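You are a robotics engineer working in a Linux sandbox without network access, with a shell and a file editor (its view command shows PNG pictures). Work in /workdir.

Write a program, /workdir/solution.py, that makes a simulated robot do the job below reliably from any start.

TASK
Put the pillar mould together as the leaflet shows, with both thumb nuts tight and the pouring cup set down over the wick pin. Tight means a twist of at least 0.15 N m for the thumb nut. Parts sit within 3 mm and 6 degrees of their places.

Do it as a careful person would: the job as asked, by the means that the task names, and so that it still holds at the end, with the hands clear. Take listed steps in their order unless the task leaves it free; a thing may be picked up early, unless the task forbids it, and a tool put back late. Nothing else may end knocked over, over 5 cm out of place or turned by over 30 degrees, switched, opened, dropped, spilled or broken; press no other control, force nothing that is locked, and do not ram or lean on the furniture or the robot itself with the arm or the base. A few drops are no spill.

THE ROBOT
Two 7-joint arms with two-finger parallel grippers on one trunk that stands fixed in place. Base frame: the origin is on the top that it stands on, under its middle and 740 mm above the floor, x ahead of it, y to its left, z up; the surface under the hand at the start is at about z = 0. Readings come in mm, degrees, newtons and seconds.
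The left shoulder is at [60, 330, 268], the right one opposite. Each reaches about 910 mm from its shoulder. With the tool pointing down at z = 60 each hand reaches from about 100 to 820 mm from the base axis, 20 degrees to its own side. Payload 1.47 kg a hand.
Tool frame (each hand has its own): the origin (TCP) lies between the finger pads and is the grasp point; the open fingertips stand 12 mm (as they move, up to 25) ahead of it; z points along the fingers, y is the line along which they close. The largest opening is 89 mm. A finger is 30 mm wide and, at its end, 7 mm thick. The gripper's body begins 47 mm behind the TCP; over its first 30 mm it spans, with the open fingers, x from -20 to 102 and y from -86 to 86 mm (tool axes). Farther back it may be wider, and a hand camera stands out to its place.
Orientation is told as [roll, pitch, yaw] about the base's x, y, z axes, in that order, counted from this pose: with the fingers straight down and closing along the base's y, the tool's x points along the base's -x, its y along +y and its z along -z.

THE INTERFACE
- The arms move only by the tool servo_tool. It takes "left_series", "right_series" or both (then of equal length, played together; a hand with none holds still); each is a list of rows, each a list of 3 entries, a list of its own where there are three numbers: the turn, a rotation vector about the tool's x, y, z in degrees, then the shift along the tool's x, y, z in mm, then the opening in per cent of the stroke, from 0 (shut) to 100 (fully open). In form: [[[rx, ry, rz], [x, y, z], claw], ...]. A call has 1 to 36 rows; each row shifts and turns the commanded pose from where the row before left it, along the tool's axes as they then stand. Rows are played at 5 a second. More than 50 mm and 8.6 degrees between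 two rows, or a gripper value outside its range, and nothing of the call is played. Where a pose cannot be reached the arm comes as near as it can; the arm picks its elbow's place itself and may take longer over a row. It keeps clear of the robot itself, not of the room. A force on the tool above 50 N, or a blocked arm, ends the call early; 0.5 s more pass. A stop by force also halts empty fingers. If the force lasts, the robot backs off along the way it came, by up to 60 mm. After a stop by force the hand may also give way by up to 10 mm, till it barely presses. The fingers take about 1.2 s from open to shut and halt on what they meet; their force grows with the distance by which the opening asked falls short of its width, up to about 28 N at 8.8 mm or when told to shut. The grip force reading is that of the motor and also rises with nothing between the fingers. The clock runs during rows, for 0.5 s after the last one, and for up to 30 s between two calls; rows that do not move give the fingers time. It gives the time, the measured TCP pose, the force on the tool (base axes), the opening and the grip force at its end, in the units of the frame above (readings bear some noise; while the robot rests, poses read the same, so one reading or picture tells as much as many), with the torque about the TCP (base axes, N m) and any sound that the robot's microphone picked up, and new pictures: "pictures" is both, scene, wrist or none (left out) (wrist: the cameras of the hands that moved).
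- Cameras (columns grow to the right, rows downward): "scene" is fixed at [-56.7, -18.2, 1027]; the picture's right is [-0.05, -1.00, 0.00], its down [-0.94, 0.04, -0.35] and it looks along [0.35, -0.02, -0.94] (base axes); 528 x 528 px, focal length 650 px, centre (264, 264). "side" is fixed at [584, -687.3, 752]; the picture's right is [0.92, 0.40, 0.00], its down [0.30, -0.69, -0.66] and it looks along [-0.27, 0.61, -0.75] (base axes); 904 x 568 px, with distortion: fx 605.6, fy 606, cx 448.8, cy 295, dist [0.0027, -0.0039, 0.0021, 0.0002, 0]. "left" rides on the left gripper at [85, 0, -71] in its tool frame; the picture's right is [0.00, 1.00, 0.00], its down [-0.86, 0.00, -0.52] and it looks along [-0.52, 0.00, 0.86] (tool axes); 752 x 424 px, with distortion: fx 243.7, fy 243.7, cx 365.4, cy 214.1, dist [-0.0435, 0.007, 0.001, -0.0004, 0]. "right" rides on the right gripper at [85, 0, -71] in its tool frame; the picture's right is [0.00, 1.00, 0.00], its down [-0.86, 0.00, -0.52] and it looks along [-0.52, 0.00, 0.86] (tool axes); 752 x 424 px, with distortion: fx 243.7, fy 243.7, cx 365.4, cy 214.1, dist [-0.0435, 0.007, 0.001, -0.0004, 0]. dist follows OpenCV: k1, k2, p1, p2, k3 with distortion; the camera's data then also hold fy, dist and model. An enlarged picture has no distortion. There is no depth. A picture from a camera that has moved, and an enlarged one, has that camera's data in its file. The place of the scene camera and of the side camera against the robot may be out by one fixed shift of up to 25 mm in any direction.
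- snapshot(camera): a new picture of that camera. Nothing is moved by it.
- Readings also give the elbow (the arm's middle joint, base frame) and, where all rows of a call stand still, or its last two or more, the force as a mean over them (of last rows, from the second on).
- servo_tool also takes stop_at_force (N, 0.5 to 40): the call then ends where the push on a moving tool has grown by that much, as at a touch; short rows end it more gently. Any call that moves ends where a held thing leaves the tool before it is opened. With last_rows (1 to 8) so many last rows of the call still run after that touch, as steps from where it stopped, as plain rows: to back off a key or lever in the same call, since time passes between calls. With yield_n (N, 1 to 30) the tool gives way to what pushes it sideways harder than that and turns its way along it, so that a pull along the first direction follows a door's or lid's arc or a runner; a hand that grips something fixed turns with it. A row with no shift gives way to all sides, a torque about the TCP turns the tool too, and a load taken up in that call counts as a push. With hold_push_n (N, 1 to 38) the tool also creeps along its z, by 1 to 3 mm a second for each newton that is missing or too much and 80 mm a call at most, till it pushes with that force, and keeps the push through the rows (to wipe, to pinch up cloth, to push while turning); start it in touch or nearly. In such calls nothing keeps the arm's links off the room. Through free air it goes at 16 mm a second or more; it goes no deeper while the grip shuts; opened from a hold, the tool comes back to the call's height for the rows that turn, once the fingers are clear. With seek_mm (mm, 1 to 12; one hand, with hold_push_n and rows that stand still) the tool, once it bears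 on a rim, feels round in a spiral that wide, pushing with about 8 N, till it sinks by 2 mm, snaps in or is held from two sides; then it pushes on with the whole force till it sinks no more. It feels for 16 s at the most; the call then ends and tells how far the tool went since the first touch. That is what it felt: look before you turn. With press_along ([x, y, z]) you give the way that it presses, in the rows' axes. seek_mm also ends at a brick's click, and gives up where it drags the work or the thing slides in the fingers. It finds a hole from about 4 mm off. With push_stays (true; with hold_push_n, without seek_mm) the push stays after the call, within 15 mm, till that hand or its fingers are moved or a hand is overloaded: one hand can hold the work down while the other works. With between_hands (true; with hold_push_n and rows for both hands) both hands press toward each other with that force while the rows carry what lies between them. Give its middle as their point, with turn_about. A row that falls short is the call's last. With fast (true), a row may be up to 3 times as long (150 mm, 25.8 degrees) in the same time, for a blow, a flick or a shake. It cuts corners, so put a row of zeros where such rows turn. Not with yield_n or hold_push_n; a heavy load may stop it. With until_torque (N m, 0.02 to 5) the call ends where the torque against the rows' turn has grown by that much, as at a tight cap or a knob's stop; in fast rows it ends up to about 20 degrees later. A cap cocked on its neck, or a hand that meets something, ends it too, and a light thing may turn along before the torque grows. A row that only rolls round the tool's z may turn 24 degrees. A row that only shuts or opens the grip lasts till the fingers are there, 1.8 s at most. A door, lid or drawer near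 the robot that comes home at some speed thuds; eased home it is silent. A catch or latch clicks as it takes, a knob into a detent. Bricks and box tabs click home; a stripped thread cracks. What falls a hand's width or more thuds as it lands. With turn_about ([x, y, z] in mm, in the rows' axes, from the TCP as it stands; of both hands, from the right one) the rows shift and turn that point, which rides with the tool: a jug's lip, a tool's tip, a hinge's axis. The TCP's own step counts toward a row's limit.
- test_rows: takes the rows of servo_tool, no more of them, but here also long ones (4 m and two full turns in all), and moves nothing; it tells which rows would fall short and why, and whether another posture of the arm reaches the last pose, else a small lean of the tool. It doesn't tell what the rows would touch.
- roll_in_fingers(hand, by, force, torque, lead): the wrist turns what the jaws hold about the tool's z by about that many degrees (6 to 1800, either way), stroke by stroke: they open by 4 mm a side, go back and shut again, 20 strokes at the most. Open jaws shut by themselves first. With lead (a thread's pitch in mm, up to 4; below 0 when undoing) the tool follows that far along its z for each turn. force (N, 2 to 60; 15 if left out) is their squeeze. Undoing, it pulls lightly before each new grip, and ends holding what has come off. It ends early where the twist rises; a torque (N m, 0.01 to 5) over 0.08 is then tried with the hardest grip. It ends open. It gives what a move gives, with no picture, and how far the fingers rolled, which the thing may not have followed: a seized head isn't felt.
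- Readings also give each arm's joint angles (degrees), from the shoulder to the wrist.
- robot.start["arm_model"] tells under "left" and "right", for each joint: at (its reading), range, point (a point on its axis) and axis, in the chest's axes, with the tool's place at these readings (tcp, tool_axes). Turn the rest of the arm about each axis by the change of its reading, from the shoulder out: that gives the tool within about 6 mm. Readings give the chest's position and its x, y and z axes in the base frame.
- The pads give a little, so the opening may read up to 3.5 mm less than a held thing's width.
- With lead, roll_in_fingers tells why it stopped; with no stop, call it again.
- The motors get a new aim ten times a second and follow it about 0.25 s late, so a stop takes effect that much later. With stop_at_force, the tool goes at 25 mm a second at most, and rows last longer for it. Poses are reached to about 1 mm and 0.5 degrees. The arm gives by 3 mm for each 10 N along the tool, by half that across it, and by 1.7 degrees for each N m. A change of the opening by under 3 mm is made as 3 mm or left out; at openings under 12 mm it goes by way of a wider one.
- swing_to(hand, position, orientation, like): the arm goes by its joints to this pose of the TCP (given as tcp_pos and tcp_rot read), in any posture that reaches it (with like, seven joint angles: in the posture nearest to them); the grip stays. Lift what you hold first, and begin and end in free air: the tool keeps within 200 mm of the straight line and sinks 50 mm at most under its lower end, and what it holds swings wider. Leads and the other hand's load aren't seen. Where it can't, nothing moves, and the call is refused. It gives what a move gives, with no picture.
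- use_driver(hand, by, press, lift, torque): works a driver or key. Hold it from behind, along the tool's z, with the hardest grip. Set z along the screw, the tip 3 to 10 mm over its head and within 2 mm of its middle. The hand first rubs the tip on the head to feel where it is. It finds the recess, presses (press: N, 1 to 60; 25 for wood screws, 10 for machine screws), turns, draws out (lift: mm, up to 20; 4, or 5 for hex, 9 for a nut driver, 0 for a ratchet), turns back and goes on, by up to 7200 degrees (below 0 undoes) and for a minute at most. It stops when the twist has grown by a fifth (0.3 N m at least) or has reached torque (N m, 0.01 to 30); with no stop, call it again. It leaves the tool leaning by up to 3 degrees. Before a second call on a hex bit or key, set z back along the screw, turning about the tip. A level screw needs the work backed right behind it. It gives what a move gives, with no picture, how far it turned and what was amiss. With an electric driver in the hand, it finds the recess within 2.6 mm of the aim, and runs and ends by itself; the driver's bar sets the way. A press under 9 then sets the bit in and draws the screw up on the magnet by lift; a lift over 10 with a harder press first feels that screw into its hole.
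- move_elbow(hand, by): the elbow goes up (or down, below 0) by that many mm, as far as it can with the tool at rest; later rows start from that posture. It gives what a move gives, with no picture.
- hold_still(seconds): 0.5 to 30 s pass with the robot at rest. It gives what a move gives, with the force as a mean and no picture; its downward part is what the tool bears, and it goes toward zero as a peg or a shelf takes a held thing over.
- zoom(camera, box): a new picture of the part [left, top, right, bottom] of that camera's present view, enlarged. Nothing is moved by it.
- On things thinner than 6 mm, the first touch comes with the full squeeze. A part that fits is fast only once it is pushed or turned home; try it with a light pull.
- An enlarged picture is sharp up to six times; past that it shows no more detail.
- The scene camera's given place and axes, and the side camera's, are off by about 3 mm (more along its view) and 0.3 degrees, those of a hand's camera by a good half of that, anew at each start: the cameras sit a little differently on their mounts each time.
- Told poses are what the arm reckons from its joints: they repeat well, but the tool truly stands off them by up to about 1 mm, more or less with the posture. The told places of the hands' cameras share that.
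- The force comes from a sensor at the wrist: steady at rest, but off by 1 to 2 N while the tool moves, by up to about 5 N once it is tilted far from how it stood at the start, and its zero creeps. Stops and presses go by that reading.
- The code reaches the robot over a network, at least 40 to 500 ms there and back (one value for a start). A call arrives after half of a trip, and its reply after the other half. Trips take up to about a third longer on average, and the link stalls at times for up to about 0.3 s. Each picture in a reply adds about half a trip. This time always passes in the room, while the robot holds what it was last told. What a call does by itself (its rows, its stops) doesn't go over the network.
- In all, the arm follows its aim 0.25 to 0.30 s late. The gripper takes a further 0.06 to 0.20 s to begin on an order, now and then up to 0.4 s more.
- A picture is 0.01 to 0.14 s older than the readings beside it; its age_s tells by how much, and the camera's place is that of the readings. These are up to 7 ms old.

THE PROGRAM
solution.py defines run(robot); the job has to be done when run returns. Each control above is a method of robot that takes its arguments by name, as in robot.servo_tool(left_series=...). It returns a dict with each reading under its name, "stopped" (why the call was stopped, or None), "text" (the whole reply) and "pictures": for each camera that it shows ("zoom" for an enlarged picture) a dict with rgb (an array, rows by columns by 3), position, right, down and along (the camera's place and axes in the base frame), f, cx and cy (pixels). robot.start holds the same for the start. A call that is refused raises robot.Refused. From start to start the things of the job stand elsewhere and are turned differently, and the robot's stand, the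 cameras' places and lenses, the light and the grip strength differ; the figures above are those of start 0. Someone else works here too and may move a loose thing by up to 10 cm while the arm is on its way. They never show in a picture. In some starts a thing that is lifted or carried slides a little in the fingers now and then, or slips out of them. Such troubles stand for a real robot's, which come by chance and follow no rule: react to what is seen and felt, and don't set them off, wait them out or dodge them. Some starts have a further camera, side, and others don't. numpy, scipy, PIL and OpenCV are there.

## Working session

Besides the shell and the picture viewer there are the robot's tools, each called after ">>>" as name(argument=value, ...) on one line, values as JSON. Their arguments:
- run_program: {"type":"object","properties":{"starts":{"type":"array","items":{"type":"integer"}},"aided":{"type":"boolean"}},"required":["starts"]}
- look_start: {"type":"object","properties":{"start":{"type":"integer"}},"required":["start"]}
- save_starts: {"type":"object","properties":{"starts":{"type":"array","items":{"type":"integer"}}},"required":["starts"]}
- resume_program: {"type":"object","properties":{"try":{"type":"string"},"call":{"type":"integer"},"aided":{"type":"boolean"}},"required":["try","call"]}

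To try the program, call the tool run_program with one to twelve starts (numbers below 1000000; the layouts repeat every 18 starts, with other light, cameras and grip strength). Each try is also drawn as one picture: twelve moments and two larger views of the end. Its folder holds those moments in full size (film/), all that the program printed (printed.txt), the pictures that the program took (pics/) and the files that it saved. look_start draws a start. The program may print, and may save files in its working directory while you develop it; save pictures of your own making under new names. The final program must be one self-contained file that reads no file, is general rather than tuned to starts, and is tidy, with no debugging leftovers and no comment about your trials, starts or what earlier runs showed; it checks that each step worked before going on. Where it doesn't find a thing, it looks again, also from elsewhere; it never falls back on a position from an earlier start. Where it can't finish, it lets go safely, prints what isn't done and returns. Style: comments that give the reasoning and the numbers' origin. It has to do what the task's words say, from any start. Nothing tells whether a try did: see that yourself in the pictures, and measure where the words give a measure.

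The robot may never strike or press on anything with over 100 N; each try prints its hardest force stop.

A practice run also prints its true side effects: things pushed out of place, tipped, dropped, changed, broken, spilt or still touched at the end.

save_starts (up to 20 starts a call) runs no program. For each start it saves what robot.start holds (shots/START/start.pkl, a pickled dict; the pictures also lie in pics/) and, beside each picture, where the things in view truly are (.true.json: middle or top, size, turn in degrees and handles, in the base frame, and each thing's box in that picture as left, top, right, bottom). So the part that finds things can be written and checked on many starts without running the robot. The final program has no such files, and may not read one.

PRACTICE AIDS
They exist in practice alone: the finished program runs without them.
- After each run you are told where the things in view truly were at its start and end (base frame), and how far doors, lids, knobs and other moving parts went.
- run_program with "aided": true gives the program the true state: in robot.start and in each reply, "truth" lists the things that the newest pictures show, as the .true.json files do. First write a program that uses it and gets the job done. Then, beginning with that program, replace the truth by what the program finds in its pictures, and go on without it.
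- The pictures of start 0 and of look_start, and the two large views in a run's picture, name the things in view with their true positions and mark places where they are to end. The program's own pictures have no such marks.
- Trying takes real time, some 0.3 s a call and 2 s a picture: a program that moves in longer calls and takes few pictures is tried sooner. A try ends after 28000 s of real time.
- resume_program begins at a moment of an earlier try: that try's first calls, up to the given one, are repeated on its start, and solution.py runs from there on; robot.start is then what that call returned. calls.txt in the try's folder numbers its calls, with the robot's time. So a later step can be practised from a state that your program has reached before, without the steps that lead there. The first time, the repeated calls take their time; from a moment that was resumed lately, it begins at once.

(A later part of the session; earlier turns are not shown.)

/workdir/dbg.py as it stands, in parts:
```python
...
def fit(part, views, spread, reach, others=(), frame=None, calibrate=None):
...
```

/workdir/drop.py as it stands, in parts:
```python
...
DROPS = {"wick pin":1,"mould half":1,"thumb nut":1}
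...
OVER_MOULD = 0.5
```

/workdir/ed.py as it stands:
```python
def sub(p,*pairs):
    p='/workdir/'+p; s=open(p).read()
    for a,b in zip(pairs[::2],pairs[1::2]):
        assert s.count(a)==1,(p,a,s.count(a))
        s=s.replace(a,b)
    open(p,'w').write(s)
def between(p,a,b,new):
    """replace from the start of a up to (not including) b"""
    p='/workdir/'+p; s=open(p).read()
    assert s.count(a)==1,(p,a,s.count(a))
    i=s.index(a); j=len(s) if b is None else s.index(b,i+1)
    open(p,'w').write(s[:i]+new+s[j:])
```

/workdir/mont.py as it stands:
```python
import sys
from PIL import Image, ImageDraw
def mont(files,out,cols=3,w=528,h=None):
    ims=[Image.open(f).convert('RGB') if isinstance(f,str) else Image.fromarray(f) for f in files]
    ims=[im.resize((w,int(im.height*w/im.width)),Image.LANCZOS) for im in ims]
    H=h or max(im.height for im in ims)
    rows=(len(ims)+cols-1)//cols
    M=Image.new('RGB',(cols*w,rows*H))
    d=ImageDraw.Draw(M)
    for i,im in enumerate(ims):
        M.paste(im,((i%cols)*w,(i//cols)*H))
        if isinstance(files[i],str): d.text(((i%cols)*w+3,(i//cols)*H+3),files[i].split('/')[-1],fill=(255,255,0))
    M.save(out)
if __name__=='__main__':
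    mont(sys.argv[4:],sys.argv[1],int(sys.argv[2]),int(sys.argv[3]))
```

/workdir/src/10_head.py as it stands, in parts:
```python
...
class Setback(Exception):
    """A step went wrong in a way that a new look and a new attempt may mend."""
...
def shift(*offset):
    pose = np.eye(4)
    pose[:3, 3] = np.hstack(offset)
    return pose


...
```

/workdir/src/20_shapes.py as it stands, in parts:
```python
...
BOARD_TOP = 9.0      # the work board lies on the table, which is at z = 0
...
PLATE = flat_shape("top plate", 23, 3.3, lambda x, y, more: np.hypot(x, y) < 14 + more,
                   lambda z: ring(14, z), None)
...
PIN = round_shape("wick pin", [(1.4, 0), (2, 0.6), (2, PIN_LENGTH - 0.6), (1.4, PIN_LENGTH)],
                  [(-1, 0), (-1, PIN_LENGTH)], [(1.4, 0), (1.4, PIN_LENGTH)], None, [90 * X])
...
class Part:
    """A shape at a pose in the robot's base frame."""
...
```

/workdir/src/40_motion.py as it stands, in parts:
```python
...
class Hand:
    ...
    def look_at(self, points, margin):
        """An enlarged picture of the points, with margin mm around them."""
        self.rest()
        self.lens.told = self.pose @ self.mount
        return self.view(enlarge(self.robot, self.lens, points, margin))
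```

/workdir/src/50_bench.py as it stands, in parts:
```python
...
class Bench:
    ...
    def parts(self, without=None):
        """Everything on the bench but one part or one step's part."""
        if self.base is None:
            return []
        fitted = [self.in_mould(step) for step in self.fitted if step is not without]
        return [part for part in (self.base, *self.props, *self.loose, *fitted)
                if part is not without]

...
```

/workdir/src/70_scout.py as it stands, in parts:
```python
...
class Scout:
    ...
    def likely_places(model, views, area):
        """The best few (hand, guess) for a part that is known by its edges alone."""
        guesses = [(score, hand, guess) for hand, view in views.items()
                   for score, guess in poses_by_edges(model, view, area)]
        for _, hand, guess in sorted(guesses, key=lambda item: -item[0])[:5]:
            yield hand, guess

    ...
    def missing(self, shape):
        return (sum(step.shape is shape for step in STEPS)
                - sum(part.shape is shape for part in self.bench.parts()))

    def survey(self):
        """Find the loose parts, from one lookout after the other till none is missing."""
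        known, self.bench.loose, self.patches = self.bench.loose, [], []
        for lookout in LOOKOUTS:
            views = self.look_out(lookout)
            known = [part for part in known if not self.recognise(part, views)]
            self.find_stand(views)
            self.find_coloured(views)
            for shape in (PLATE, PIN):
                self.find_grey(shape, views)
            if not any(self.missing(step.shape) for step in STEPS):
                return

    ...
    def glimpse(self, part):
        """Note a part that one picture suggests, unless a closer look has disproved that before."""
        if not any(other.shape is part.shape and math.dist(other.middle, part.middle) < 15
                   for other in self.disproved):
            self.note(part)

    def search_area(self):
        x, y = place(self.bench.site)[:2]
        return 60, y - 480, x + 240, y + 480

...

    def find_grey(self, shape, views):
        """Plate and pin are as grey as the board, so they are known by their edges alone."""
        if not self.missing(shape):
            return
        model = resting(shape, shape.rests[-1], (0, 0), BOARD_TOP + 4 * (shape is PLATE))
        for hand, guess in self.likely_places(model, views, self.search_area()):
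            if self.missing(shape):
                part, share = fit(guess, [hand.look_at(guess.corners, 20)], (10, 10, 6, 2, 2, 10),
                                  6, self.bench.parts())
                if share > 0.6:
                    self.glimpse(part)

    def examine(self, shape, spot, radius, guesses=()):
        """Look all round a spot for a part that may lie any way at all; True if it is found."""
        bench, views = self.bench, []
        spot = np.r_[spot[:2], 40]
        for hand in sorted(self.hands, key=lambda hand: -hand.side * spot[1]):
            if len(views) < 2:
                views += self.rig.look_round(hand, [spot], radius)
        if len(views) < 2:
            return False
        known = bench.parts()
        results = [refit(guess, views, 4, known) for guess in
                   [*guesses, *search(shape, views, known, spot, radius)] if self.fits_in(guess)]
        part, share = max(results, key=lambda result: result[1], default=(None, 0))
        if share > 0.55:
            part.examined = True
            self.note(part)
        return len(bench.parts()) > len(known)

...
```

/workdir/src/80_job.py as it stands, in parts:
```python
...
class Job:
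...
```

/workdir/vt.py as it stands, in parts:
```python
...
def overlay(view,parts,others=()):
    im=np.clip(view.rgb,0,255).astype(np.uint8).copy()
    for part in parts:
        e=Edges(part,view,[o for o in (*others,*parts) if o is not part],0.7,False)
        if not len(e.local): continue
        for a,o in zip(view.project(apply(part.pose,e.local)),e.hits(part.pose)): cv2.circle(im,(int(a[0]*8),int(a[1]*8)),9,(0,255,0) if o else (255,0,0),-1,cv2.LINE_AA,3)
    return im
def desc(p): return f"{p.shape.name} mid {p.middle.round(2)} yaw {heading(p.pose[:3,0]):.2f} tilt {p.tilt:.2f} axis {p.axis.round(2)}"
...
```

```bash
cd /workdir && cat src/80_job.py; cat dbg.py drop.py
```

```text
# ----------------------------------------------------------------------------------------
# The job
# ----------------------------------------------------------------------------------------

TIGHT = 0.21  # N m: the task's 0.15 with room for the sensor's error; much more makes the pads slip
MOST_SETBACKS = 8  # at any one task
RUN_UP = 20.0  # the fingers go this far along their own length to a part, and from it
# Where a part does not go in, it is tried at these offsets: along the line of sight, in
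# which the pictures are least sure, and across it. Each chamfer takes up about 1.5 mm.
POKES = [(0, 0), (1.5, 0), (-1.5, 0), (0, 1.5), (0, -1.5), (3.2, 0), (-3.2, 0), (0, 3), (0, -3)]


class Job:
    def __init__(self, robot):
        self.robot, self.rig = robot, Rig(robot)
        self.scout, self.bench, self.hands = Scout(self.rig), self.rig.bench, self.rig.hands
        self.calibrated = self.checked = False
        self.unsure = False  # whether things may have moved since they were last looked over
        self.tight = set()  # of steps

    def tasks(self):
        """What is left to do, in the leaflet's order: (words, action, its arguments)."""
        tasks = [] if self.calibrated else [("find the parts", self.get_bearings)]
        for step in STEPS:
            if step not in self.bench.fitted:
                tasks.append((f"fit the {step.name}", self.fit_part, step))
            if step.shape is NUT and step not in self.tight:
                tasks.append((f"tighten the {step.name}", self.tighten, step))
        return tasks + ([] if self.checked else [("check the wick pin", self.check_pin)])

    def run(self):
        try:
            self.work()
            print("The mould is put together, both nuts are tight and the cup is on.")
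        except GiveUp as reason:
            print(f"Giving up: {reason}. Not done: {', '.join(task[0] for task in self.tasks())}.")
        self.withdraw()

    def work(self):
        setbacks, mending = collections.Counter(), False
        while self.tasks():
            words, action, *arguments = self.tasks()[0]
            try:
                if mending:
                    self.recover()
                    mending = False
                else:
                    action(*arguments)
            except (Setback, self.robot.Refused) as setback:
                print(f"Setback while trying to {words}: {setback}.")
                mending = True
                self.unsure |= (not isinstance(setback, OutOfReach)
                                or any(hand.load for hand in self.hands))
                setbacks[words] += 1
                if setbacks[words] > MOST_SETBACKS:
                    raise GiveUp("too many setbacks") from None

    # -- tasks ----------------------------------------------------------------------------

    def get_bearings(self):
        self.scout.find_base()
        for hand in self.hands[::-1]:
            self.scout.calibrate(hand)
        self.bench.site, self.calibrated = self.bench.base.pose, True
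        self.scout.survey()

    def fit_part(self, step):
        lean = np.zeros(3)  # of the wick pin's top, over which the cup has to go
        if step.shape is CUP:
            lean[:2] = self.scout.sight_pin()[0].axis[:2] * PIN_LENGTH
        hand, seat = self.fetch(step)
        try:
            self.insert(hand, step, seat, lean)
        except Setback:
            # A part that slips out right over its place may well land on it.
            hand.rest(1.5)
            if hand.load or math.dist(place(hand.pose)[:2], place(self.bench.base.pose)[:2]) > 70:
                raise
        self.release(hand)
        if not self.scout.inspect(hand, step, seat):
            raise Setback(f"the {step.name} is not on its seat")

    def tighten(self, step):
        """Run the nut down its stud till it takes the torque, and check that it is down."""
        bench, seat = self.bench, shift(0, 0, -THREAD_LENGTH) @ step.seats[0]
        down, planner = Part(NUT, bench.base.pose @ seat), Planner(bench, without=step)
        hand, grasp = min(itertools.product(self.hands, grasps_from_above(NUT)), key=lambda way:
                          planner.cost(way[0], down, way[1])
                          + math.dist(place(way[0].pose), down.middle) / 100)
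        self.rig.park(hand.other)
        self.rig.swing_over(hand, down.pose @ grasp.pose)
        hand.set_opening(grasp.width + 12)
        height = bench.fitted[step][2, 3] - seat[2, 3]
        for _ in range(8):  # a call makes about two and a half turns
            self.scout.sight_base(hand)  # the strokes may walk the mould over the board
            lowest = place(bench.base.pose @ seat @ grasp.pose)
            # The fingers follow the thread down, but have to stay clear of the plate.
            tool = pointing_down(lowest + max(height, 2) * Z, heading(-hand.aim[:3, 0]))
            hand.move(at_height(tool, hand.aim[2, 3]))
            if not hand.feel(tool, 6):
                raise Setback(f"the fingers touched something beside the {step.name}")
            tight = hand.roll(1800, TIGHT)
            height = hand.pose[2, 3] - lowest[2]
            if tight:
                break
        self.rig.rise(hand)
        if not (self.scout.inspect(hand, step, seat) and tight
                and bench.fitted[step][2, 3] < seat[2, 3] + 2):
            raise Setback(f"the {step.name} has not come down tight on the plate")
        if step.name.startswith("second"):  # it has drawn the plate down: try the first again
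            self.tight.clear()
        self.tight.add(step)

    def check_pin(self):
        """The cup slides on the wick pin, and must not have drawn it up."""
        if not self.scout.pin_is_down():
            self.bench.fitted.pop(STEPS[0])
            raise GiveUp("the wick pin has been drawn out of its hole")
        self.checked = True

    # -- fetching -------------------------------------------------------------------------

    def free_seats(self, step):
        taken = [apply(pose, step.shape.middle) for done, pose in self.bench.fitted.items()
                 if done.shape is step.shape]
        return [seat for seat in step.seats
                if all(math.dist(apply(seat, step.shape.middle), spot) > 10 for spot in taken)]

    def plan(self, step, parts):
        """The best (cost, hand, grasp, seat, part) for the step; no hand if there is none."""
        def fitting(part, seats):
            return *Planner(self.bench, part).fitting(self.hands, part, seats), part

        seats = self.free_seats(step)
        if step.shape is HALF and len(parts) == len(seats) == 2:
            # The wrists turn less than a full turn, so it matters which half goes on which side.
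            pairs = [[fitting(part, [seat]) for part, seat in zip(parts, order)]
                     for order in (seats, seats[::-1])]
            plans = min(pairs, key=lambda pair: sum(min(plan[0], 50) for plan in pair))
        else:
            plans = [fitting(part, seats) for part in parts]
        return min(plans, key=lambda plan: plan[0])

    def fetch(self, step):
        """Take a part for the step, standing it up first if need be. Returns hand and seat."""
        for _ in range(6):
            parts = [part for part in self.bench.loose if part.shape is step.shape]
            if not parts:
                raise Setback(f"the {step.name} is not to be found")
            _, hand, grasp, seat, part = self.plan(step, parts)
            if hand is None and step.shape is PIN and part.tilt > 70:  # its ends are alike
                part.turn_over()
                _, hand, grasp, seat, part = self.plan(step, parts)
            if hand is None:
                self.stage(parts)
            elif self.pick(hand, part, grasp):
                return hand, seat
        raise Setback(f"the {step.name} does not come to lie so that it can be fitted")

    def stage(self, parts):
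        for part in sorted(parts, key=lambda part: part.tilt):
            plan = Planner(self.bench, part).staging(self.hands, part)
            if plan:
                hand, grasp, goal = plan
                if self.pick(hand, part, grasp):
                    self.set_down(hand, goal.pose, settled(goal))
                return
        for hand in self.hands:  # what failed before deserves another chance now
            hand.shunned.clear()
        raise Setback(f"no hand gets at the {parts[0].shape.name}")

    def pick(self, hand, part, grasp):
        """Look at the part closely and take it; False if it lies so that the grasp won't do."""
        def tool(back=0.0):
            pose = part.pose @ grasp.pose
            if angle_between(pose[:3, 2], -Z) < 2.5:  # no more than the error of the pictures
                pose = about(place(pose), least_turn(pose[:3, 2], -Z)) @ pose
            return pose @ shift(0, 0, -back)

        def poised():
            """Above the part's top, from where the fingers come down and then go straight in."""
            gap = lowest_point(tool(RUN_UP)) - part.skin[:, 2].max()
            return shift(0, 0, max(0, 12 - gap)) @ tool(RUN_UP)

        def will_do():
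            return (alike(tool(), planned, 15, 12)
                    and Planner(self.bench, part).room(tool(), grasp.width) > 0.5)

        name, planned = part.shape.name, tool()
        self.rig.park(hand.other)
        views = [self.rig.look_across(hand, part, tool())]
        if not (self.scout.confirm(part, views, 8) and will_do()):
            return False
        self.rig.swing_over(hand, tool())
        hand.set_opening(grasp.width + PLAY)
        if not hand.feel(poised(), 4, step=10):
            raise Setback(f"something is in the way above the {name}")
        views.append(hand.look_at(part.corners, 10))
        if not (self.scout.confirm(part, views, 4) and will_do()):
            return False
        hand.move(poised())
        if hand.feel(tool(RUN_UP), 4):
            # For a lying pin the fingertips have to be right down on the board.
            hand.feel(shift(0, 0, -2 * (part.shape is PIN and part.tilt > 80)) @ tool(), 4)
        if math.dist(place(hand.pose), place(tool())) > 3:
            hand.shunned.append(tool())
            raise Setback(f"the fingers touched something beside the {name}")
        hand.set_opening(0)
        # A rubber half gives by 4 mm.
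        if not max(grasp.width - 5.5, 1.5) < hand.width < grasp.width + 1.3:
            hand.set_opening(grasp.width + PLAY)
            raise Setback(f"the fingers did not close on the {name}")
        hand.load = Load(part, grasp, hand.pose, hand.width)
        self.bench.loose.remove(part)
        if not hand.feel(shift(0, 0, 30) @ hand.aim, 15):
            raise Setback(f"the {name} does not come free")
        return True

    # -- placing --------------------------------------------------------------------------

    def insert(self, hand, step, seat, lean):
        bench = self.bench

        def tool(height, aside=0.0):
            return bench.base.pose @ seat @ shift(0, aside, height) @ inverse(hand.load.pose)

        def lower(goal):
            """Straight over the goal first, then down to it."""
            hand.move(at_height(goal, max(goal[2, 3], hand.aim[2, 3])))
            if not hand.feel(goal, 4):
                raise Setback(f"the {step.name} touched something above its place")

        # A half comes down a little outward, clear of its mate.
        aside, hover = 3.0 * (step.shape is HALF), step.entry + 9
        self.rig.swing_over(hand, tool(0, aside))
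        self.scout.sight_load(hand)
        view = self.scout.sight_base(hand)
        if step.shape is PIN:
            # How far the pin stands out of the fingers is felt on the floor beside its hole.
            lower(tool(hover + 20, 9))
            if hand.feel(tool(step.entry - 25, 9), 2):
                raise Setback("the wick pin does not reach the floor of the pocket")
            felt = at_height(hand.load.at(hand.pose).pose, BOARD_TOP + POCKET_FLOOR)
            hand.load.pose = inverse(hand.pose) @ felt
            hand.move(tool(hover, 9))
        lower(tool(hover, aside))
        sight = unit((place(hand.load.at(view.tool).pose) - view.eye) * (1, 1, 0))
        # A nut that hangs on its stud by friction drops to the thread once it is let go.
        gates = [(step.entry, 0, step.entry - 2.5 if step.shape is NUT else 1.5, np.eye(4))]
        if step.shape is CUP:
            # Over the pin's top first. From then on it stays on the pin, or it would draw it out.
            gates = [(step.entry, step.entry - 10, 1.5, shift(lean)), (7, 0, 1.5, np.eye(4))]
        for entry, end, tolerance, lead in gates:
            for along, across in POKES:
                self.scout.sight_load(hand)
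                self.scout.sight_base(hand)
                offset = lead @ shift(along * sight + across * np.cross(Z, sight))
                bias = hand.home_in(offset @ tool(entry + 1.5), place(hand.load.pose), step.push)
                if bias is not None:
                    hand.feel(bias @ offset @ tool(end - 3), step.push, step=2.5)
                if hand.pose[2, 3] < tool(end + tolerance)[2, 3]:
                    break
                hand.move(at_height(hand.aim, tool(entry + 7.5)[2, 3]))
            else:
                if entry == step.entry:
                    raise Setback(f"the {step.name} does not go home")

    def set_down(self, hand, pose, result):
        """Lower the load toward that pose till it touches, and let go."""
        tool = pose @ inverse(hand.load.pose)
        self.rig.swing_over(hand, tool)
        hand.feel(shift(0, 0, -6) @ tool, 3)
        self.bench.loose.append(result)
        self.release(hand)

    def release(self, hand):
        if hand.load:
            width, hand.load = hand.load.grasp.width, None
            hand.set_opening(width + PLAY)
            hand.feel(hand.aim @ shift(0, 0, -RUN_UP - 10), 8, step=10)
        self.rig.rise(hand)

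    # -- setbacks -------------------------------------------------------------------------

    def empty_hands(self):
        """Put back what a hand still holds, and bring both up to the travelling height."""
        for hand in self.hands:
            if hand.load:
                origin = Part(hand.load.shape, hand.load.origin)
                self.set_down(hand, origin.pose, origin)
            self.rig.rise(hand)

    def recover(self):
        """Look everything over: a part may have landed on its seat, or knocked another one off."""
        self.empty_hands()
        scout, fitted = self.scout, self.bench.fitted
        if self.calibrated and self.unsure:
            scout.find_base()
            scout.survey()
            done = [step for step in STEPS if step in fitted]
            for step in [step for step in STEPS if step not in fitted][:1]:
                for seat in self.free_seats(step)[:1 + (step.shape is HALF)]:
                    if scout.missing(step.shape):
                        scout.inspect(scout.look_over_mould(), step, seat)
                if scout.missing(step.shape):
                    scout.hunt(step.shape)
            for step in done:
                if step.shape is done[-1].shape and not step.shape.is_round:
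                    scout.inspect(scout.look_over_mould(), step, fitted[step])
        self.unsure = False

    def withdraw(self):
        """Leave with the hands empty and clear, whatever has happened."""
        for action in (self.empty_hands, self.empty_hands,
                       *(functools.partial(self.rig.park, hand) for hand in self.hands)):
            try:
                action()
            except (Setback, self.robot.Refused) as setback:
                print(f"Setback while withdrawing: {setback}.")


def run(robot):
    Job(robot).run()


# ======== development hooks (not part of the final program) ========
import time as _time, pickle as _pickle, traceback as _tb, sys as _sys
from PIL import Image as _Image
np.set_printoptions(precision=2, suppress=True, linewidth=200)
_N = {"call": 0, "fit": 0}
_SAVE = []
_TRUTH = {}
_LOG = []
_print = print
def print(*a):
    _LOG.append(" ".join(map(str, a))); _print(*a)
def _log(*a): _LOG.append(" ".join(map(str, a)))
def _v(a, n=1): return "(" + ",".join(f"{x:.{n}f}" for x in a) + ")"
def _desc(p):
    return f"{p.shape.name} {_v(p.middle, 2)} yaw {heading(p.pose[:3,0]):.2f} tilt {p.tilt:.2f}"
def _who():
    f = _sys._getframe(2); names = []
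    while f and len(names) < 2:
        if not f.f_code.co_name.startswith(("_", "<", "play", "run", "refit")): names.append(f.f_code.co_name)
        f = f.f_back
    return "<".join(names)
class _Spy:
    def __init__(s, robot): s.r = robot; s.start = robot.start; s.Refused = robot.Refused
    def __getattr__(s, name):
        def call(**kw):
            r = getattr(s.r, name)(**kw); _N["call"] += 1
            if name in ("zoom", "snapshot"):
                for t in r.get("truth") or []: _TRUTH[t["name"]] = [u for u in r["truth"] if u["name"] == t["name"]]
                return r
            if name == "test_rows":
                _log(f"#{_N['call']} test_rows {r['text'][:300]}"); return r
            for n in ("left", "right"):
                if kw.get("hand") == n or n + "_series" in kw:
                    opt = {k: v for k, v in kw.items() if k not in ("hand", "like", "position", "orientation") and "series" not in k}
                    extra = [l for l in r["text"].split("\n") if not l.startswith(("left_", "right_", "t:", "chest", "left joints", "right joints", "stopped"))]
                    _log(f"#{_N['call']} t{r['t']:.0f} {_who()} {n[0].upper()} {_v(r[n+'_tcp_pos'])} {_v(r[n+'_tcp_rot'])} F{_v(r[n+'_ft_force'])} Tz{r[n+'_torque'][2]} w{r[n+'_width']}"
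                          + (f" q{[round(v) for v in r[n+'_joint angles']]}" if name == "swing_to" else "") + "".join(f" {k[:4]}={v}" for k, v in opt.items())
                          + ((" TOUCH" if "as much as was asked" in r["stopped"] else f" STOP {r['stopped'].split('):')[-1][:60]}") if r["stopped"] else "") + (f" {extra}" if extra else ""))
            return r
        return call
_fit = fit
def fit(part, views, spread, reach, others=(), frame=None, calibrate=None):
    fix0 = [v.camera.fix.copy() for v in views]
    out, share = _fit(part, views, spread, reach, others, frame, calibrate)
    who = _who()
    if "pose_by_colour" not in who:
        _N["fit"] += 1
        d = inverse(frame if frame is not None else shift(part.middle))
        m = d @ out.pose @ inverse(part.pose) @ inverse(d)
        _log(f"   fit{_N['fit']} {who} {_desc(out)} share {share:.2f} moved {_v(place(m))} {_v(rotation_vector(m))}"
              + (f" fix {place(calibrate.fix)} {rotation_vector(calibrate.fix)}" if calibrate else ""))
        _SAVE.append(dict(n=_N["fit"], who=who, shape=part.shape.name, pose=part.pose, out=out.pose, share=share, spread=spread, reach=reach, frame=frame,
                          others=[(o.shape.name, o.pose) for o in others], views=[(v._id, f, v.camera.fix.copy()) for v, f in zip(views, fix0)]))
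    return out, share
_pbc = pose_by_colour
def pose_by_colour(shape, views, xy, support, others=()):
    out, score = _pbc(shape, views, xy, support, others)
    _N["fit"] += 1
    _log(f"   fit{_N['fit']} by_colour {np.array(xy)} {_desc(out)} score {score:.2f}")
    _SAVE.append(dict(n=_N["fit"], who="colour", shape=shape.name, pose=out.pose, out=out.pose, share=score, xy=xy,
                      others=[(o.shape.name, o.pose) for o in others], views=[(v._id, v.camera.fix.copy(), v.camera.fix.copy()) for v in views]))
    return out, score
_search = search
def search(shape, views, known, centre, radius):
    t = _time.process_time(); out = _search(shape, views, known, centre, radius)
    _N["fit"] += 1
    truth = [(u["centre"], u["yaw"], u["tilt"]) for u in _TRUTH.get(shape.name, [])]
    _log(f"   fit{_N['fit']} SEARCH {shape.name} at {_v(centre,0)} r{radius:.0f} {len(views)} views {len(out)} guesses cpu {_time.process_time()-t:.1f} truth {truth}")
    first = out[0].pose if out else shift(centre)
    _SAVE.append(dict(n=_N["fit"], who="search", shape=shape.name, pose=first, out=first, share=0, centre=centre, radius=radius, truth=truth,
                      others=[(o.shape.name, o.pose) for o in known], views=[(v._id, v.camera.fix.copy(), v.camera.fix.copy()) for v in views]))
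    return out
_note = Scout.note
def _note2(self, part):
    n = len(self.bench.loose); _note(self, part)
    _log(f"   {'NOTED' if len(self.bench.loose) > n else 'not noted'} {_who()} {_desc(part)} truth {[(u['centre'], u['yaw'], u['tilt']) for u in _TRUTH.get(part.shape.name, [])]}")
Scout.note = _note2
_staging = Planner.staging
def _staging2(self, hands, part):
    t = _time.process_time(); plan = _staging(self, hands, part)
    _log(f"   STAGING {_desc(part)} -> " + (f"{plan[0].name} w{plan[1].width} c{plan[1].cost:.1f} {_desc(plan[2])}" if plan else "none") + f" cpu {_time.process_time()-t:.0f}")
    _N["fit"] += 1
    _SAVE.append(dict(n=_N["fit"], who="staging", shape=part.shape.name, pose=part.pose, out=part.pose, views=[], others=[(o.shape.name, o.pose) for o in self.bench.parts(without=part)]))
    return plan
Planner.staging = _staging2
_VIEWS = []
_vinit = View.__init__
def _view_init(self, picture, camera, tool=None, width=None, gain=None):
    _vinit(self, picture, camera, tool, width, gain)
    self._id = len(_VIEWS)
    pic = dict(picture); pic["rgb"] = cv2.imencode(".png", np.ascontiguousarray(picture["rgb"]))[1]
    _VIEWS.append((pic, camera.name, tool, width, self.gain, _N["call"]))
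View.__init__ = _view_init
_run = run
def run(robot):
    t = _time.process_time()
    try:
        _run(_Spy(robot))
    except Exception:
        _log(_tb.format_exc()); print("CRASH", _tb.format_exc().strip().split("\n")[-1])
    print("cpu", round(_time.process_time() - t), "pictures", len(_VIEWS), "calls", _N["call"])
    open("log.txt", "w").write("\n".join(_LOG) + "\n")
    _pickle.dump((_VIEWS, _SAVE), open("fits.pkl", "wb"))


# ======== practice only: let parts fall, to exercise the recovery ========
DROPS = {"wick pin":1,"mould half":1,"thumb nut":1}
_RNG = []
def _fall(job, hand, way):
    rng = _RNG[0]
    tilt = turn(X, rng.uniform(-1, 1) * {"top plate": 40, "clamp collar": 30}.get(hand.load.shape.name, 15)) @ turn(Y, rng.uniform(-12, 12))
    goal = shift(0, 0, 12) @ hand.aim @ tilt
    try: hand.move(goal)
    except OutOfReach: pass
    poses = straight(hand.aim, shift(way) @ hand.aim, 30, 7); poses = poses + [poses[-1]] * 6
    key, rows = list(hand.series(poses).items())[0]
    for row in rows[max(0, len(rows) - 8):-4]: row[2] = min(100, (hand.load.grasp.width + 25) / 0.889)
    print(f"DROP {hand.load.shape.name} at {place(poses[-1]).round()}")
    hand.aim = poses[-1]
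    hand.read(hand.robot.servo_tool(**{key: rows}))
    hand.rest(1.5)
_insert = Job.insert
def _insert2(self, hand, step, seat, lean):
    if not _RNG: _RNG.append(np.random.default_rng(int(self.robot.start["pictures"]["left"]["rgb"].sum())))
    rng = _RNG[0]; name = step.shape.name
    if rng.random() < DROPS.get(name, 0):
        DROPS[name] = max(0, DROPS[name] - 1) if DROPS[name] >= 1 else 0
        if rng.random() < OVER_MOULD:
            self.rig.swing_over(hand, self.bench.base.pose @ seat @ inverse(hand.load.pose))
            _fall(self, hand, np.r_[rng.uniform(-25, 25, 2), 0])
        else:
            self.rig.rise(hand)
            _fall(self, hand, (self.bench.base.middle - place(hand.aim)) * (1, 1, 0) * rng.uniform(0, 0.5))
    return _insert(self, hand, step, seat, lean)
Job.insert = _insert2
OVER_MOULD = 0.5
```

```bash
cd /workdir && cat ed.py && cat > e.py <<'EOF'
from ed import *
S='src/70_scout.py'
sub(S,'''            for shape in (PLATE, PIN):
                self.find_grey(shape, views)
''','''            self.find_plate(views)
''')
between(S,'    def find_grey(self, shape, views):','    def examine(self','''    def find_plate(self, views):
        """The plate is as grey as the board, so it is known by its edges alone."""
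        if not self.missing(PLATE):
            return
        model = Part(PLATE, shift(0, 0, BOARD_TOP + 4))  # on its bars or on the board
        for hand, guess in self.likely_places(model, views, self.search_area()):
            if self.missing(PLATE):
                part, share = fit(guess, [hand.look_at(guess.corners, 20)], (10, 10, 6, 2, 2, 10),
                                  6, self.bench.parts())
                if share > 0.6:
                    self.glimpse(part)

''')
sub(S,'''        bench.loose.remove(part)
        if not self.examine(part.shape, part.middle, part.shape.radius + 50, [found]):
            self.disproved.append(part)
            raise Setback(f"the {part.shape.name} is not where it was")
        return False
''','''        self.doubt(part, found)
        return False

    def doubt(self, part, guess):
        """Forget how a loose part was thought to lie, and find it anew from all round."""
        self.bench.loose.remove(part)
        if not self.examine(part.shape, part.middle, part.shape.radius + 50, [guess]):
            self.disproved.append(part)
            raise Setback(f"the {part.shape.name} is not where it was")
''')
J='src/80_job.py'
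sub(J,'''        for hand in self.hands:  # what failed before deserves another chance now
''','''        for part in parts:
            if not part.examined:
                return self.scout.doubt(part, part)
        for hand in self.hands:  # what failed before deserves another chance now
''')
EOF
python3 e.py && sed -n '/def find_plate/,/def hunt/p' src/70_scout.py | head -20
cat >> drop.py <<'EOF'
STOP_AFTER = 99
_tasks = Job.tasks
Job.tasks = lambda self: [] if len(self.bench.fitted) >= STOP_AFTER else _tasks(self)
EOF
cat > D <<'EOF'
#!/bin/bash
# D '{"top plate":1}' over_mould stop_after : build with forced drops
cd /workdir; sed -i "s/^DROPS = .*/DROPS = $1/; s/^OVER_MOULD = .*/OVER_MOULD = ${2:-0.5}/; s/^STOP_AFTER = .*/STOP_AFTER = ${3:-99}/" drop.py; ./build.sh dbg drop
EOF
./D '{"wick pin":1}' 0.5 1
```

```text
def sub(p,*pairs):
    p='/workdir/'+p; s=open(p).read()
    for a,b in zip(pairs[::2],pairs[1::2]):
        assert s.count(a)==1,(p,a,s.count(a))
        s=s.replace(a,b)
    open(p,'w').write(s)
def between(p,a,b,new):
    """replace from the start of a up to (not including) b"""
    p='/workdir/'+p; s=open(p).read()
    assert s.count(a)==1,(p,a,s.count(a))
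    i=s.index(a); j=len(s) if b is None else s.index(b,i+1)
    open(p,'w').write(s[:i]+new+s[j:])
    def find_plate(self, views):
        """The plate is as grey as the board, so it is known by its edges alone."""
        if not self.missing(PLATE):
            return
        model = Part(PLATE, shift(0, 0, BOARD_TOP + 4))  # on its bars or on the board
        for hand, guess in self.likely_places(model, views, self.search_area()):
            if self.missing(PLATE):
                part, share = fit(guess, [hand.look_at(guess.corners, 20)], (10, 10, 6, 2, 2, 10),
                                  6, self.bench.parts())
                if share > 0.6:
                    self.glimpse(part)

    def examine(self, shape, spot, radius, guesses=()):
        """Look all round a spot for a part that may lie any way at all; True if it is found."""
        bench, views = self.bench, []
        spot = np.r_[spot[:2], 40]
        for hand in sorted(self.hands, key=lambda hand: -hand.side * spot[1]):
            if len(views) < 2:
                views += self.rig.look_round(hand, [spot], radius)
        if len(views) < 2:
2443 lines
```

>>> run_program(starts=[12,13,16], aided=true)

```text
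start 12: the program ran to its end; ended at 373 s after 212 calls; force stops 0; side effects: none; picture: runs/018_start12/film.png
truly, at the start (base frame, mm): wick pin middle [413.0, 230.0, 75.0], turned -90.0 degrees; mould half middle [270.0, 27.0, 49.0], turned 123.0 degrees; mould half middle [253.0, 205.0, 49.0], turned 62.0 degrees; clamp collar middle [298.0, -140.0, 21.0], turned -90.0 degrees; top plate middle [403.0, -140.0, 21.0], turned -90.0 degrees; pouring cup middle [478.0, 404.0, 25.0], turned 75.0 degrees; thumb nut middle [461.0, 31.0, 16.0], turned -3.0 degrees; thumb nut middle [331.0, -247.0, 16.0], turned 114.0 degrees; mould base middle [363.0, 80.0, 70.0], turned -90.0 degrees; grey work board middle [373.0, 80.0, 17.0], turned -90.0 degrees; pillar mould leaflet middle [640.0, 80.0, 133.0], turned -90.0 degrees
truly, at the end (base frame, mm): wick pin middle [364.0, 81.0, 75.0], turned 67.0 degrees; mould half middle [270.0, 27.0, 49.0], turned 123.0 degrees; mould half middle [253.0, 205.0, 49.0], turned 62.0 degrees; clamp collar middle [298.0, -140.0, 21.0], turned -90.0 degrees; top plate middle [403.0, -140.0, 21.0], turned -90.0 degrees; pouring cup middle [478.0, 404.0, 25.0], turned 75.0 degrees; thumb nut middle [461.0, 31.0, 16.0], turned -3.0 degrees; thumb nut middle [331.0, -247.0, 16.0], turned 114.0 degrees
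DROP wick pin at [346.  89. 295.]
Setback while trying to fit the wick pin: the wick pin is not on its seat.
Setback while trying to fit the wick pin: no hand gets at the wick pin.
The mould is put together, both nuts are tight and the cup is on.
cpu 58 pictures 99 calls 212

start 13: the program ran to its end; ended at 325 s after 256 calls; force stops 0; side effects: none; picture: runs/018_start13/film.png
truly, at the start (base frame, mm): wick pin middle [413.0, 30.0, 75.0], turned -90.0 degrees; mould half middle [250.0, 44.0, 49.0], turned -134.0 degrees; mould half middle [261.0, -30.0, 49.0], turned 138.0 degrees; clamp collar middle [298.0, -340.0, 21.0], turned -90.0 degrees; top plate middle [403.0, -340.0, 21.0], turned -90.0 degrees; pouring cup middle [356.0, 197.0, 25.0], turned -131.0 degrees; thumb nut middle [514.0, -170.0, 16.0], turned -23.0 degrees; thumb nut middle [531.0, -376.0, 16.0], turned 132.0 degrees; pillar mould leaflet middle [640.0, -120.0, 133.0], turned -90.0 degrees; mould base middle [363.0, -120.0, 70.0], turned -90.0 degrees; grey work board middle [373.0, -120.0, 17.0], turned -90.0 degrees
truly, at the end (base frame, mm): wick pin middle [362.0, -119.0, 75.0], turned 132.0 degrees; mould half middle [250.0, 44.0, 49.0], turned -134.0 degrees; mould half middle [261.0, -30.0, 49.0], turned 138.0 degrees; clamp collar middle [298.0, -340.0, 21.0], turned -90.0 degrees; top plate middle [403.0, -340.0, 21.0], turned -90.0 degrees; pouring cup middle [356.0, 197.0, 25.0], turned -131.0 degrees; thumb nut middle [514.0, -170.0, 16.0], turned -23.0 degrees; thumb nut middle [531.0, -376.0, 16.0], turned 132.0 degrees
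DROP wick pin at [402.  -5. 295.]
Setback while trying to fit the wick pin: the wick pin has slipped out of the fingers.
Setback while trying to fit the wick pin: no hand gets at the wick pin.
The mould is put together, both nuts are tight and the cup is on.
cpu 56 pictures 134 calls 256

start 16: the program ran to its end; ended at 963 s after 542 calls; force stops 0; side effects: none; picture: runs/018_start16/film.png
truly, at the start (base frame, mm): wick pin middle [363.0, 130.0, 75.0], turned -90.0 degrees; mould half middle [205.0, 46.0, 49.0], turned 154.0 degrees; mould half middle [186.0, 189.0, 49.0], turned -45.0 degrees; clamp collar middle [248.0, -240.0, 21.0], turned -90.0 degrees; top plate middle [353.0, -240.0, 21.0], turned -90.0 degrees; pouring cup middle [410.0, 225.0, 25.0], turned -105.0 degrees; thumb nut middle [447.0, -15.0, 16.0], turned 105.0 degrees; thumb nut middle [471.0, -273.0, 16.0], turned 17.0 degrees; pillar mould leaflet middle [601.0, -59.0, 133.0], turned -90.0 degrees; mould base middle [313.0, -20.0, 70.0], turned -90.0 degrees; grey work board middle [323.0, -20.0, 17.0], turned -90.0 degrees
truly, at the end (base frame, mm): wick pin middle [311.0, -21.0, 75.0], turned -19.0 degrees; mould half middle [205.0, 46.0, 49.0], turned 154.0 degrees; mould half middle [186.0, 189.0, 49.0], turned -45.0 degrees; clamp collar middle [248.0, -240.0, 21.0], turned -90.0 degrees; top plate middle [353.0, -240.0, 21.0], turned -90.0 degrees; pouring cup middle [410.0, 225.0, 25.0], turned -105.0 degrees; thumb nut middle [447.0, -15.0, 16.0], turned 105.0 degrees; thumb nut middle [471.0, -273.0, 16.0], turned 17.0 degrees
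DROP wick pin at [312. -23. 295.]
Setback while trying to fit the wick pin: the wick pin is not on its seat.
Setback while trying to fit the wick pin: no hand gets at the wick pin.
Setback while trying to fit the wick pin: no hand gets at the wick pin.
Setback while trying to fit the wick pin: the wick pin does not come to lie so that it can be fitted.
Setback while trying to fit the wick pin: no hand gets at the wick pin.
The mould is put together, both nuts are tight and the cup is on.
cpu 213 pictures 298 calls 542
```

```bash
cd /workdir && for s in 12 13 16; do echo == $s; ./L 18_$s "DROP|Setback|SEARCH|STAGING|NOTED (examine|inspect|recog)|noted" 190 | sed -n '/DROP/,$p' | grep -vE "NOTED (recognise|glimpse).*(half|collar|plate|nut|cup)" ; done
```

```text
== 12
DROP wick pin at [346.  89. 295.]
Setback while trying to fit the wick pin: the wick pin is not on its seat.
   fit59 SEARCH wick pin at (346,89,40) r125 3 views 8 guesses cpu 1.3 truth [([341.0, 23.0, 37.0], -2.0, 90)]
   NOTED examine<hunt wick pin (341.90,44.76,35.00) yaw 173.97 tilt 85.10 truth [([341.0, 23.0, 37.0], -2.0, 90)]
   STAGING wick pin (340.28,45.71,35.12) yaw 179.11 tilt 89.99 -> none cpu 3
Setback while trying to fit the wick pin: no hand gets at the wick pin.
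   NOTED recognise<survey wick pin (340.90,47.95,35.13) yaw 178.95 tilt 90.00 truth [([341.0, 23.0, 37.0], -2.0, 90)]
   STAGING wick pin (340.90,47.95,35.13) yaw 178.95 tilt 90.00 -> none cpu 2
   fit81 SEARCH wick pin at (341,48,40) r113 3 views 8 guesses cpu 1.4 truth [([341.0, 23.0, 37.0], -2.0, 90)]
   NOTED examine<doubt wick pin (341.29,23.12,37.38) yaw -2.43 tilt 89.79 truth [([341.0, 23.0, 37.0], -2.0, 90)]
== 13
DROP wick pin at [402.  -5. 295.]
Setback while trying to fit the wick pin: the wick pin has slipped out of the fingers.
   fit61 SEARCH wick pin at (402,-5,40) r125 3 views 8 guesses cpu 1.4 truth [([362.0, -2.0, 25.0], -55.0, 103)]
   NOTED examine<hunt wick pin (354.57,-4.30,24.57) yaw 129.19 tilt 75.34 truth [([362.0, -2.0, 25.0], -55.0, 103)]
   STAGING wick pin (360.97,-11.69,-1.36) yaw 125.23 tilt 100.55 -> none cpu 0
Setback while trying to fit the wick pin: no hand gets at the wick pin.
   not noted recognise<survey wick pin (359.55,-13.71,-1.44) yaw 114.29 tilt 90.00 truth [([362.0, -2.0, 25.0], -55.0, 103)]
   fit125 SEARCH wick pin at (364,-119,40) r125 3 views 8 guesses cpu 1.5 truth [([362.0, -2.0, 25.0], -55.0, 103)]
   NOTED examine<hunt wick pin (364.38,-2.26,27.25) yaw -62.41 tilt 79.51 truth [([362.0, -2.0, 25.0], -55.0, 103)]
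== 16
DROP wick pin at [312. -23. 295.]
Setback while trying to fit the wick pin: the wick pin is not on its seat.
   fit60 SEARCH wick pin at (312,-24,40) r125 3 views 8 guesses cpu 1.5 truth [([381.0, -3.0, 29.0], -55.0, 108)]
   NOTED examine<hunt wick pin (380.52,-2.89,29.13) yaw 112.54 tilt 72.07 truth [([381.0, -3.0, 29.0], -55.0, 108)]
   STAGING wick pin (385.00,-5.84,18.08) yaw 112.79 tilt 108.03 -> right w4 c2.2 wick pin (435.43,-363.65,11.02) yaw 95.18 tilt 90.00 cpu 1
   STAGING wick pin (387.66,-7.87,4.10) yaw 112.86 tilt 70.14 -> none cpu 1
Setback while trying to fit the wick pin: no hand gets at the wick pin.
   not noted recognise<survey wick pin (388.61,-8.45,3.40) yaw 111.68 tilt 69.60 truth [([381.0, -3.0, 29.0], -55.0, 108)]
   fit131 SEARCH wick pin at (313,-20,40) r125 3 views 8 guesses cpu 1.6 truth [([381.0, -3.0, 29.0], -55.0, 108)]
   NOTED examine<hunt wick pin (380.35,-2.65,28.88) yaw 115.16 tilt 71.90 truth [([381.0, -3.0, 29.0], -55.0, 108)]
   STAGING wick pin (378.70,-4.47,5.46) yaw 109.59 tilt 93.96 -> none cpu 0
Setback while trying to fit the wick pin: no hand gets at the wick pin.
   fit203 SEARCH wick pin at (313,-20,40) r125 3 views 8 guesses cpu 1.5 truth [([381.0, -3.0, 29.0], -55.0, 108)]
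   NOTED examine<hunt wick pin (380.28,-3.03,28.84) yaw 127.83 tilt 72.18 truth [([381.0, -3.0, 29.0], -55.0, 108)]
   STAGING wick pin (377.09,-5.13,11.86) yaw 109.06 tilt 91.21 -> right w4 c2.0 wick pin (435.43,-363.65,11.02) yaw 90.00 tilt 90.00 cpu 2
   fit226 SEARCH wick pin at (377,-5,40) r113 3 views 8 guesses cpu 1.5 truth [([381.0, -3.0, 29.0], -55.0, 108)]
   NOTED examine<doubt wick pin (380.47,-2.79,29.02) yaw 135.82 tilt 72.37 truth [([381.0, -3.0, 29.0], -55.0, 108)]
Setback while trying to fit the wick pin: the wick pin does not come to lie so that it can be fitted.
   not noted recognise<survey wick pin (377.50,-0.18,22.49) yaw 100.46 tilt 89.99 truth [([381.0, -3.0, 29.0], -55.0, 108)]
   fit283 SEARCH wick pin at (313,-20,40) r125 3 views 8 guesses cpu 1.4 truth [([381.0, -3.0, 29.0], -55.0, 108)]
   NOTED examine<hunt wick pin (378.12,-3.72,29.73) yaw 136.08 tilt 71.76 truth [([381.0, -3.0, 29.0], -55.0, 108)]
   STAGING wick pin (382.62,1.87,17.89) yaw 137.48 tilt 108.29 -> right w4 c1.0 wick pin (435.43,-363.65,26.27) yaw 111.68 tilt 105.00 cpu 3
   STAGING wick pin (381.21,2.83,11.99) yaw 142.96 tilt 67.86 -> none cpu 1
Setback while trying to fit the wick pin: no hand gets at the wick pin.
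   NOTED recognise<survey wick pin (378.96,-2.20,25.30) yaw 140.44 tilt 69.67 truth [([381.0, -3.0, 29.0], -55.0, 108)]
```

```bash
cd /workdir && cat vt.py; ./L 18_16 "fit(6[0-9]|7[0-9]|8[0-9]) " 170
```

```text
"""offline tools: F=Fits(run); F.show([n..],out); F.views(n)"""
import sys,time,pickle,glob
exec(''.join(open(f).read()+'\n' for f in sorted(glob.glob('/workdir/src/[1-8]*.py'))))
import dev
from mont import mont
np.set_printoptions(precision=2,suppress=True,linewidth=200)
SH={s.name:s for s in (BASE,HALF,COLLAR,PLATE,NUT,CUP,PIN,STAND,BAR)}
def overlay(view,parts,others=()):
    im=np.clip(view.rgb,0,255).astype(np.uint8).copy()
    for part in parts:
        e=Edges(part,view,[o for o in (*others,*parts) if o is not part],0.7,False)
        if not len(e.local): continue
        for a,o in zip(view.project(apply(part.pose,e.local)),e.hits(part.pose)): cv2.circle(im,(int(a[0]*8),int(a[1]*8)),9,(0,255,0) if o else (255,0,0),-1,cv2.LINE_AA,3)
    return im
def desc(p): return f"{p.shape.name} mid {p.middle.round(2)} yaw {heading(p.pose[:3,0]):.2f} tilt {p.tilt:.2f} axis {p.axis.round(2)}"
def rundir(r):
    r,_,s=str(r).partition('_'); return glob.glob(f'/workdir/runs/{int(r):03d}_start{s or chr(42)}')[0]
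class Fits:
    def __init__(s,r):
        s.V,S=pickle.load(open(rundir(r)+'/fits.pkl','rb')); s.S={f['n']:f for f in S}
    def view(s,i,fix=None):
        pic,name,tool,width,gain,call=s.V[i]; pic=dict(pic); pic['rgb']=cv2.imdecode(pic['rgb'],1)
        c=Camera(name)
        if fix is not None: c.fix=fix
        return View(pic,c,tool,width,gain)
    def get(s,n):
        f=s.S[n]; sh=SH[f['shape']]
        return Part(sh,f['pose']),Part(sh,f['out']),[s.view(i,b) for i,a,b in f['views']],[Part(SH[a],p) for a,p in f['others']],f
    def show(s,ns,out='/workdir/v/f.png',cols=2,w=600,crop=True):
        ims=[]
        for n in ns:
            a,b,views,others,f=s.get(n)
            for v in views: ims.append(cropped(overlay(v,[b],others),v,b) if crop else overlay(v,[b],others))
        tile(ims,out,cols,w)
def cropped(im,v,p,m=25):
    px=v.project(p.skin); lo=np.clip(px.min(0)-m,0,v.size).astype(int); hi=np.clip(px.max(0)+m,0,v.size).astype(int)
    return im[lo[1]:hi[1],lo[0]:hi[0]] if (hi-lo).min()>10 else im
def tile(ims,out='/workdir/v/f.png',cols=3,h=420):
    ims=[cv2.resize(i,None,fx=min(h/i.shape[0],1.8*h/i.shape[1]),fy=min(h/i.shape[0],1.8*h/i.shape[1]),interpolation=cv2.INTER_AREA if i.shape[0]>h else cv2.INTER_CUBIC) for i in ims]
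    rows=[np.hstack([np.pad(i,((0,h+2-i.shape[0]),(0,3),(0,0))) for i in ims[k:k+cols]]) for k in range(0,len(ims),cols)]
    W=max(r.shape[1] for r in rows); cv2.imwrite(out,np.vstack([np.pad(r,((0,0),(0,W-r.shape[1]),(0,0))) for r in rows])[...,::-1])
if __name__=='__main__':
    Fits(sys.argv[1]).show([int(a) for a in sys.argv[2].split(',')],cols=int(sys.argv[3]) if len(sys.argv)>3 else 4,w=int(sys.argv[4]) if len(sys.argv)>4 else 420)
   fit60 SEARCH wick pin at (312,-24,40) r125 3 views 8 guesses cpu 1.5 truth [([381.0, -3.0, 29.0], -55.0, 108)]
   fit61 examine<hunt wick pin (378.50,-3.69,30.24) yaw 113.79 tilt 90.00 share 0.47 moved (-1.6,-1.3,-1.2) (0.0,-0.0,1.5)
   fit62 examine<hunt wick pin (381.11,-2.16,31.74) yaw 103.47 tilt 74.68 share 0.83 moved (1.0,0.2,0.3) (1.0,-3.3,-0.8)
   fit63 examine<hunt wick pin (375.21,-5.36,28.71) yaw -66.29 tilt 90.04 share 0.54 moved (0.0,-0.3,-1.0) (-0.0,0.0,1.2)
   fit64 examine<hunt wick pin (375.55,-4.36,33.57) yaw -77.68 tilt 105.34 share 0.75 moved (0.3,0.7,3.9) (0.7,-2.6,-1.1)
   fit65 examine<hunt wick pin (387.80,-0.06,26.72) yaw -66.41 tilt 90.02 share 0.55 moved (3.5,-0.1,0.6) (0.0,-0.0,1.7)
   fit66 examine<hunt wick pin (381.13,-2.13,31.69) yaw -64.44 tilt 74.67 share 0.81 moved (-3.2,-2.1,5.6) (0.3,-1.2,-0.4)
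   fit67 examine<hunt wick pin (380.52,-2.89,29.13) yaw 112.54 tilt 72.07 share 0.85 moved (-1.1,-1.4,1.5) (1.0,-4.3,-1.8)
   fit68 examine<hunt wick pin (367.07,-7.95,34.56) yaw -66.31 tilt 90.06 share 0.51 moved (-1.2,-0.7,-0.1) (-0.0,0.1,2.1)
   fit69 examine<hunt wick pin (368.27,-7.20,35.64) yaw -77.34 tilt 105.41 share 0.72 moved (0.0,0.1,1.0) (1.6,-4.2,-0.3)
   fit70 examine<hunt wick pin (395.12,3.31,27.70) yaw 115.81 tilt 74.73 share 0.69 moved (1.3,-0.2,5.1) (1.3,-4.6,-1.7)
   fit71 examine<hunt wick pin (379.99,-3.38,28.12) yaw -29.65 tilt 67.02 share 0.75 moved (0.9,0.4,1.5) (1.8,-5.0,0.1)
   fit72 examine<hunt wick pin (375.13,-4.63,33.21) yaw 134.17 tilt 68.01 share 0.75 moved (-1.0,-0.7,-0.8) (0.9,-3.1,-0.5)
   fit73 confirm<pick wick pin (386.10,-2.15,28.29) yaw 104.39 tilt 89.99 share 0.67 moved (5.6,0.7,-0.8) (-0.0,0.0,-6.5)
   fit74 confirm<pick wick pin (378.67,-1.71,21.93) yaw 110.07 tilt 78.01 share 0.88 moved (-1.9,1.2,-7.2) (1.5,-5.8,-1.9)
   fit75 confirm<pick wick pin (375.08,-5.56,21.93) yaw 114.31 tilt 89.99 share 0.69 moved (-3.6,-3.9,0.0) (-0.0,0.0,5.4)
   fit76 confirm<pick wick pin (385.00,-5.84,18.08) yaw 112.79 tilt 71.97 share 0.92 moved (6.3,-4.1,-3.9) (-1.5,5.9,2.2)
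   fit78 confirm<pick wick pin (378.26,-7.69,17.95) yaw 117.87 tilt 90.00 share 0.75 moved (-6.7,-1.9,-0.1) (-0.0,0.0,6.7)
   fit79 confirm<pick wick pin (387.66,-7.87,4.10) yaw 112.86 tilt 109.86 share 0.87 moved (2.7,-2.0,-14.0) (-0.7,1.7,-0.1)
   fit81 find_base<recover mould base (312.16,-19.90,68.25) yaw -89.67 tilt 0.33 share 0.97 moved (-0.7,-0.5,-1.3) (-0.2,-0.3,-0.1)
   fit82 recognise<survey mould half (186.36,188.77,48.38) yaw -44.97 tilt 0.04 share 1.00 moved (-0.1,-0.0,0.2) (-0.0,-0.0,0.0)
   fit83 recognise<survey mould half (205.47,45.77,48.68) yaw 154.30 tilt 0.09 share 1.00 moved (-0.0,-0.0,0.1) (-0.1,-0.0,0.0)
   fit84 recognise<survey clamp collar (249.18,-240.86,20.79) yaw 90.31 tilt 0.06 share 0.94 moved (0.2,0.1,0.2) (-0.0,0.1,-0.0)
   fit85 recognise<survey thumb nut (472.37,-272.10,18.12) yaw 0.01 tilt 0.05 share 0.80 moved (0.1,0.2,0.6) (-0.0,-0.0,0.0)
   fit86 recognise<survey thumb nut (472.15,-273.07,17.48) yaw -0.13 tilt 8.63 share 0.84 moved (-0.1,-0.7,-0.1) (-8.4,1.8,0.0)
   fit87 recognise<survey pouring cup (410.51,224.64,24.36) yaw -0.01 tilt 0.17 share 0.99 moved (-0.0,0.0,0.4) (-0.1,-0.2,-0.0)
   fit88 recognise<survey thumb nut (446.77,-15.30,17.10) yaw -0.02 tilt 0.06 share 0.93 moved (0.1,0.2,0.3) (0.0,0.1,-0.0)
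   fit89 recognise<survey top plate (354.21,-240.11,21.35) yaw 90.32 tilt 0.08 share 0.93 moved (0.1,0.1,0.2) (-0.0,0.1,0.0)
```

```bash
cd /workdir && python3 vt.py 18_16 67,76,79 3 260
```

```text
(no output)
```

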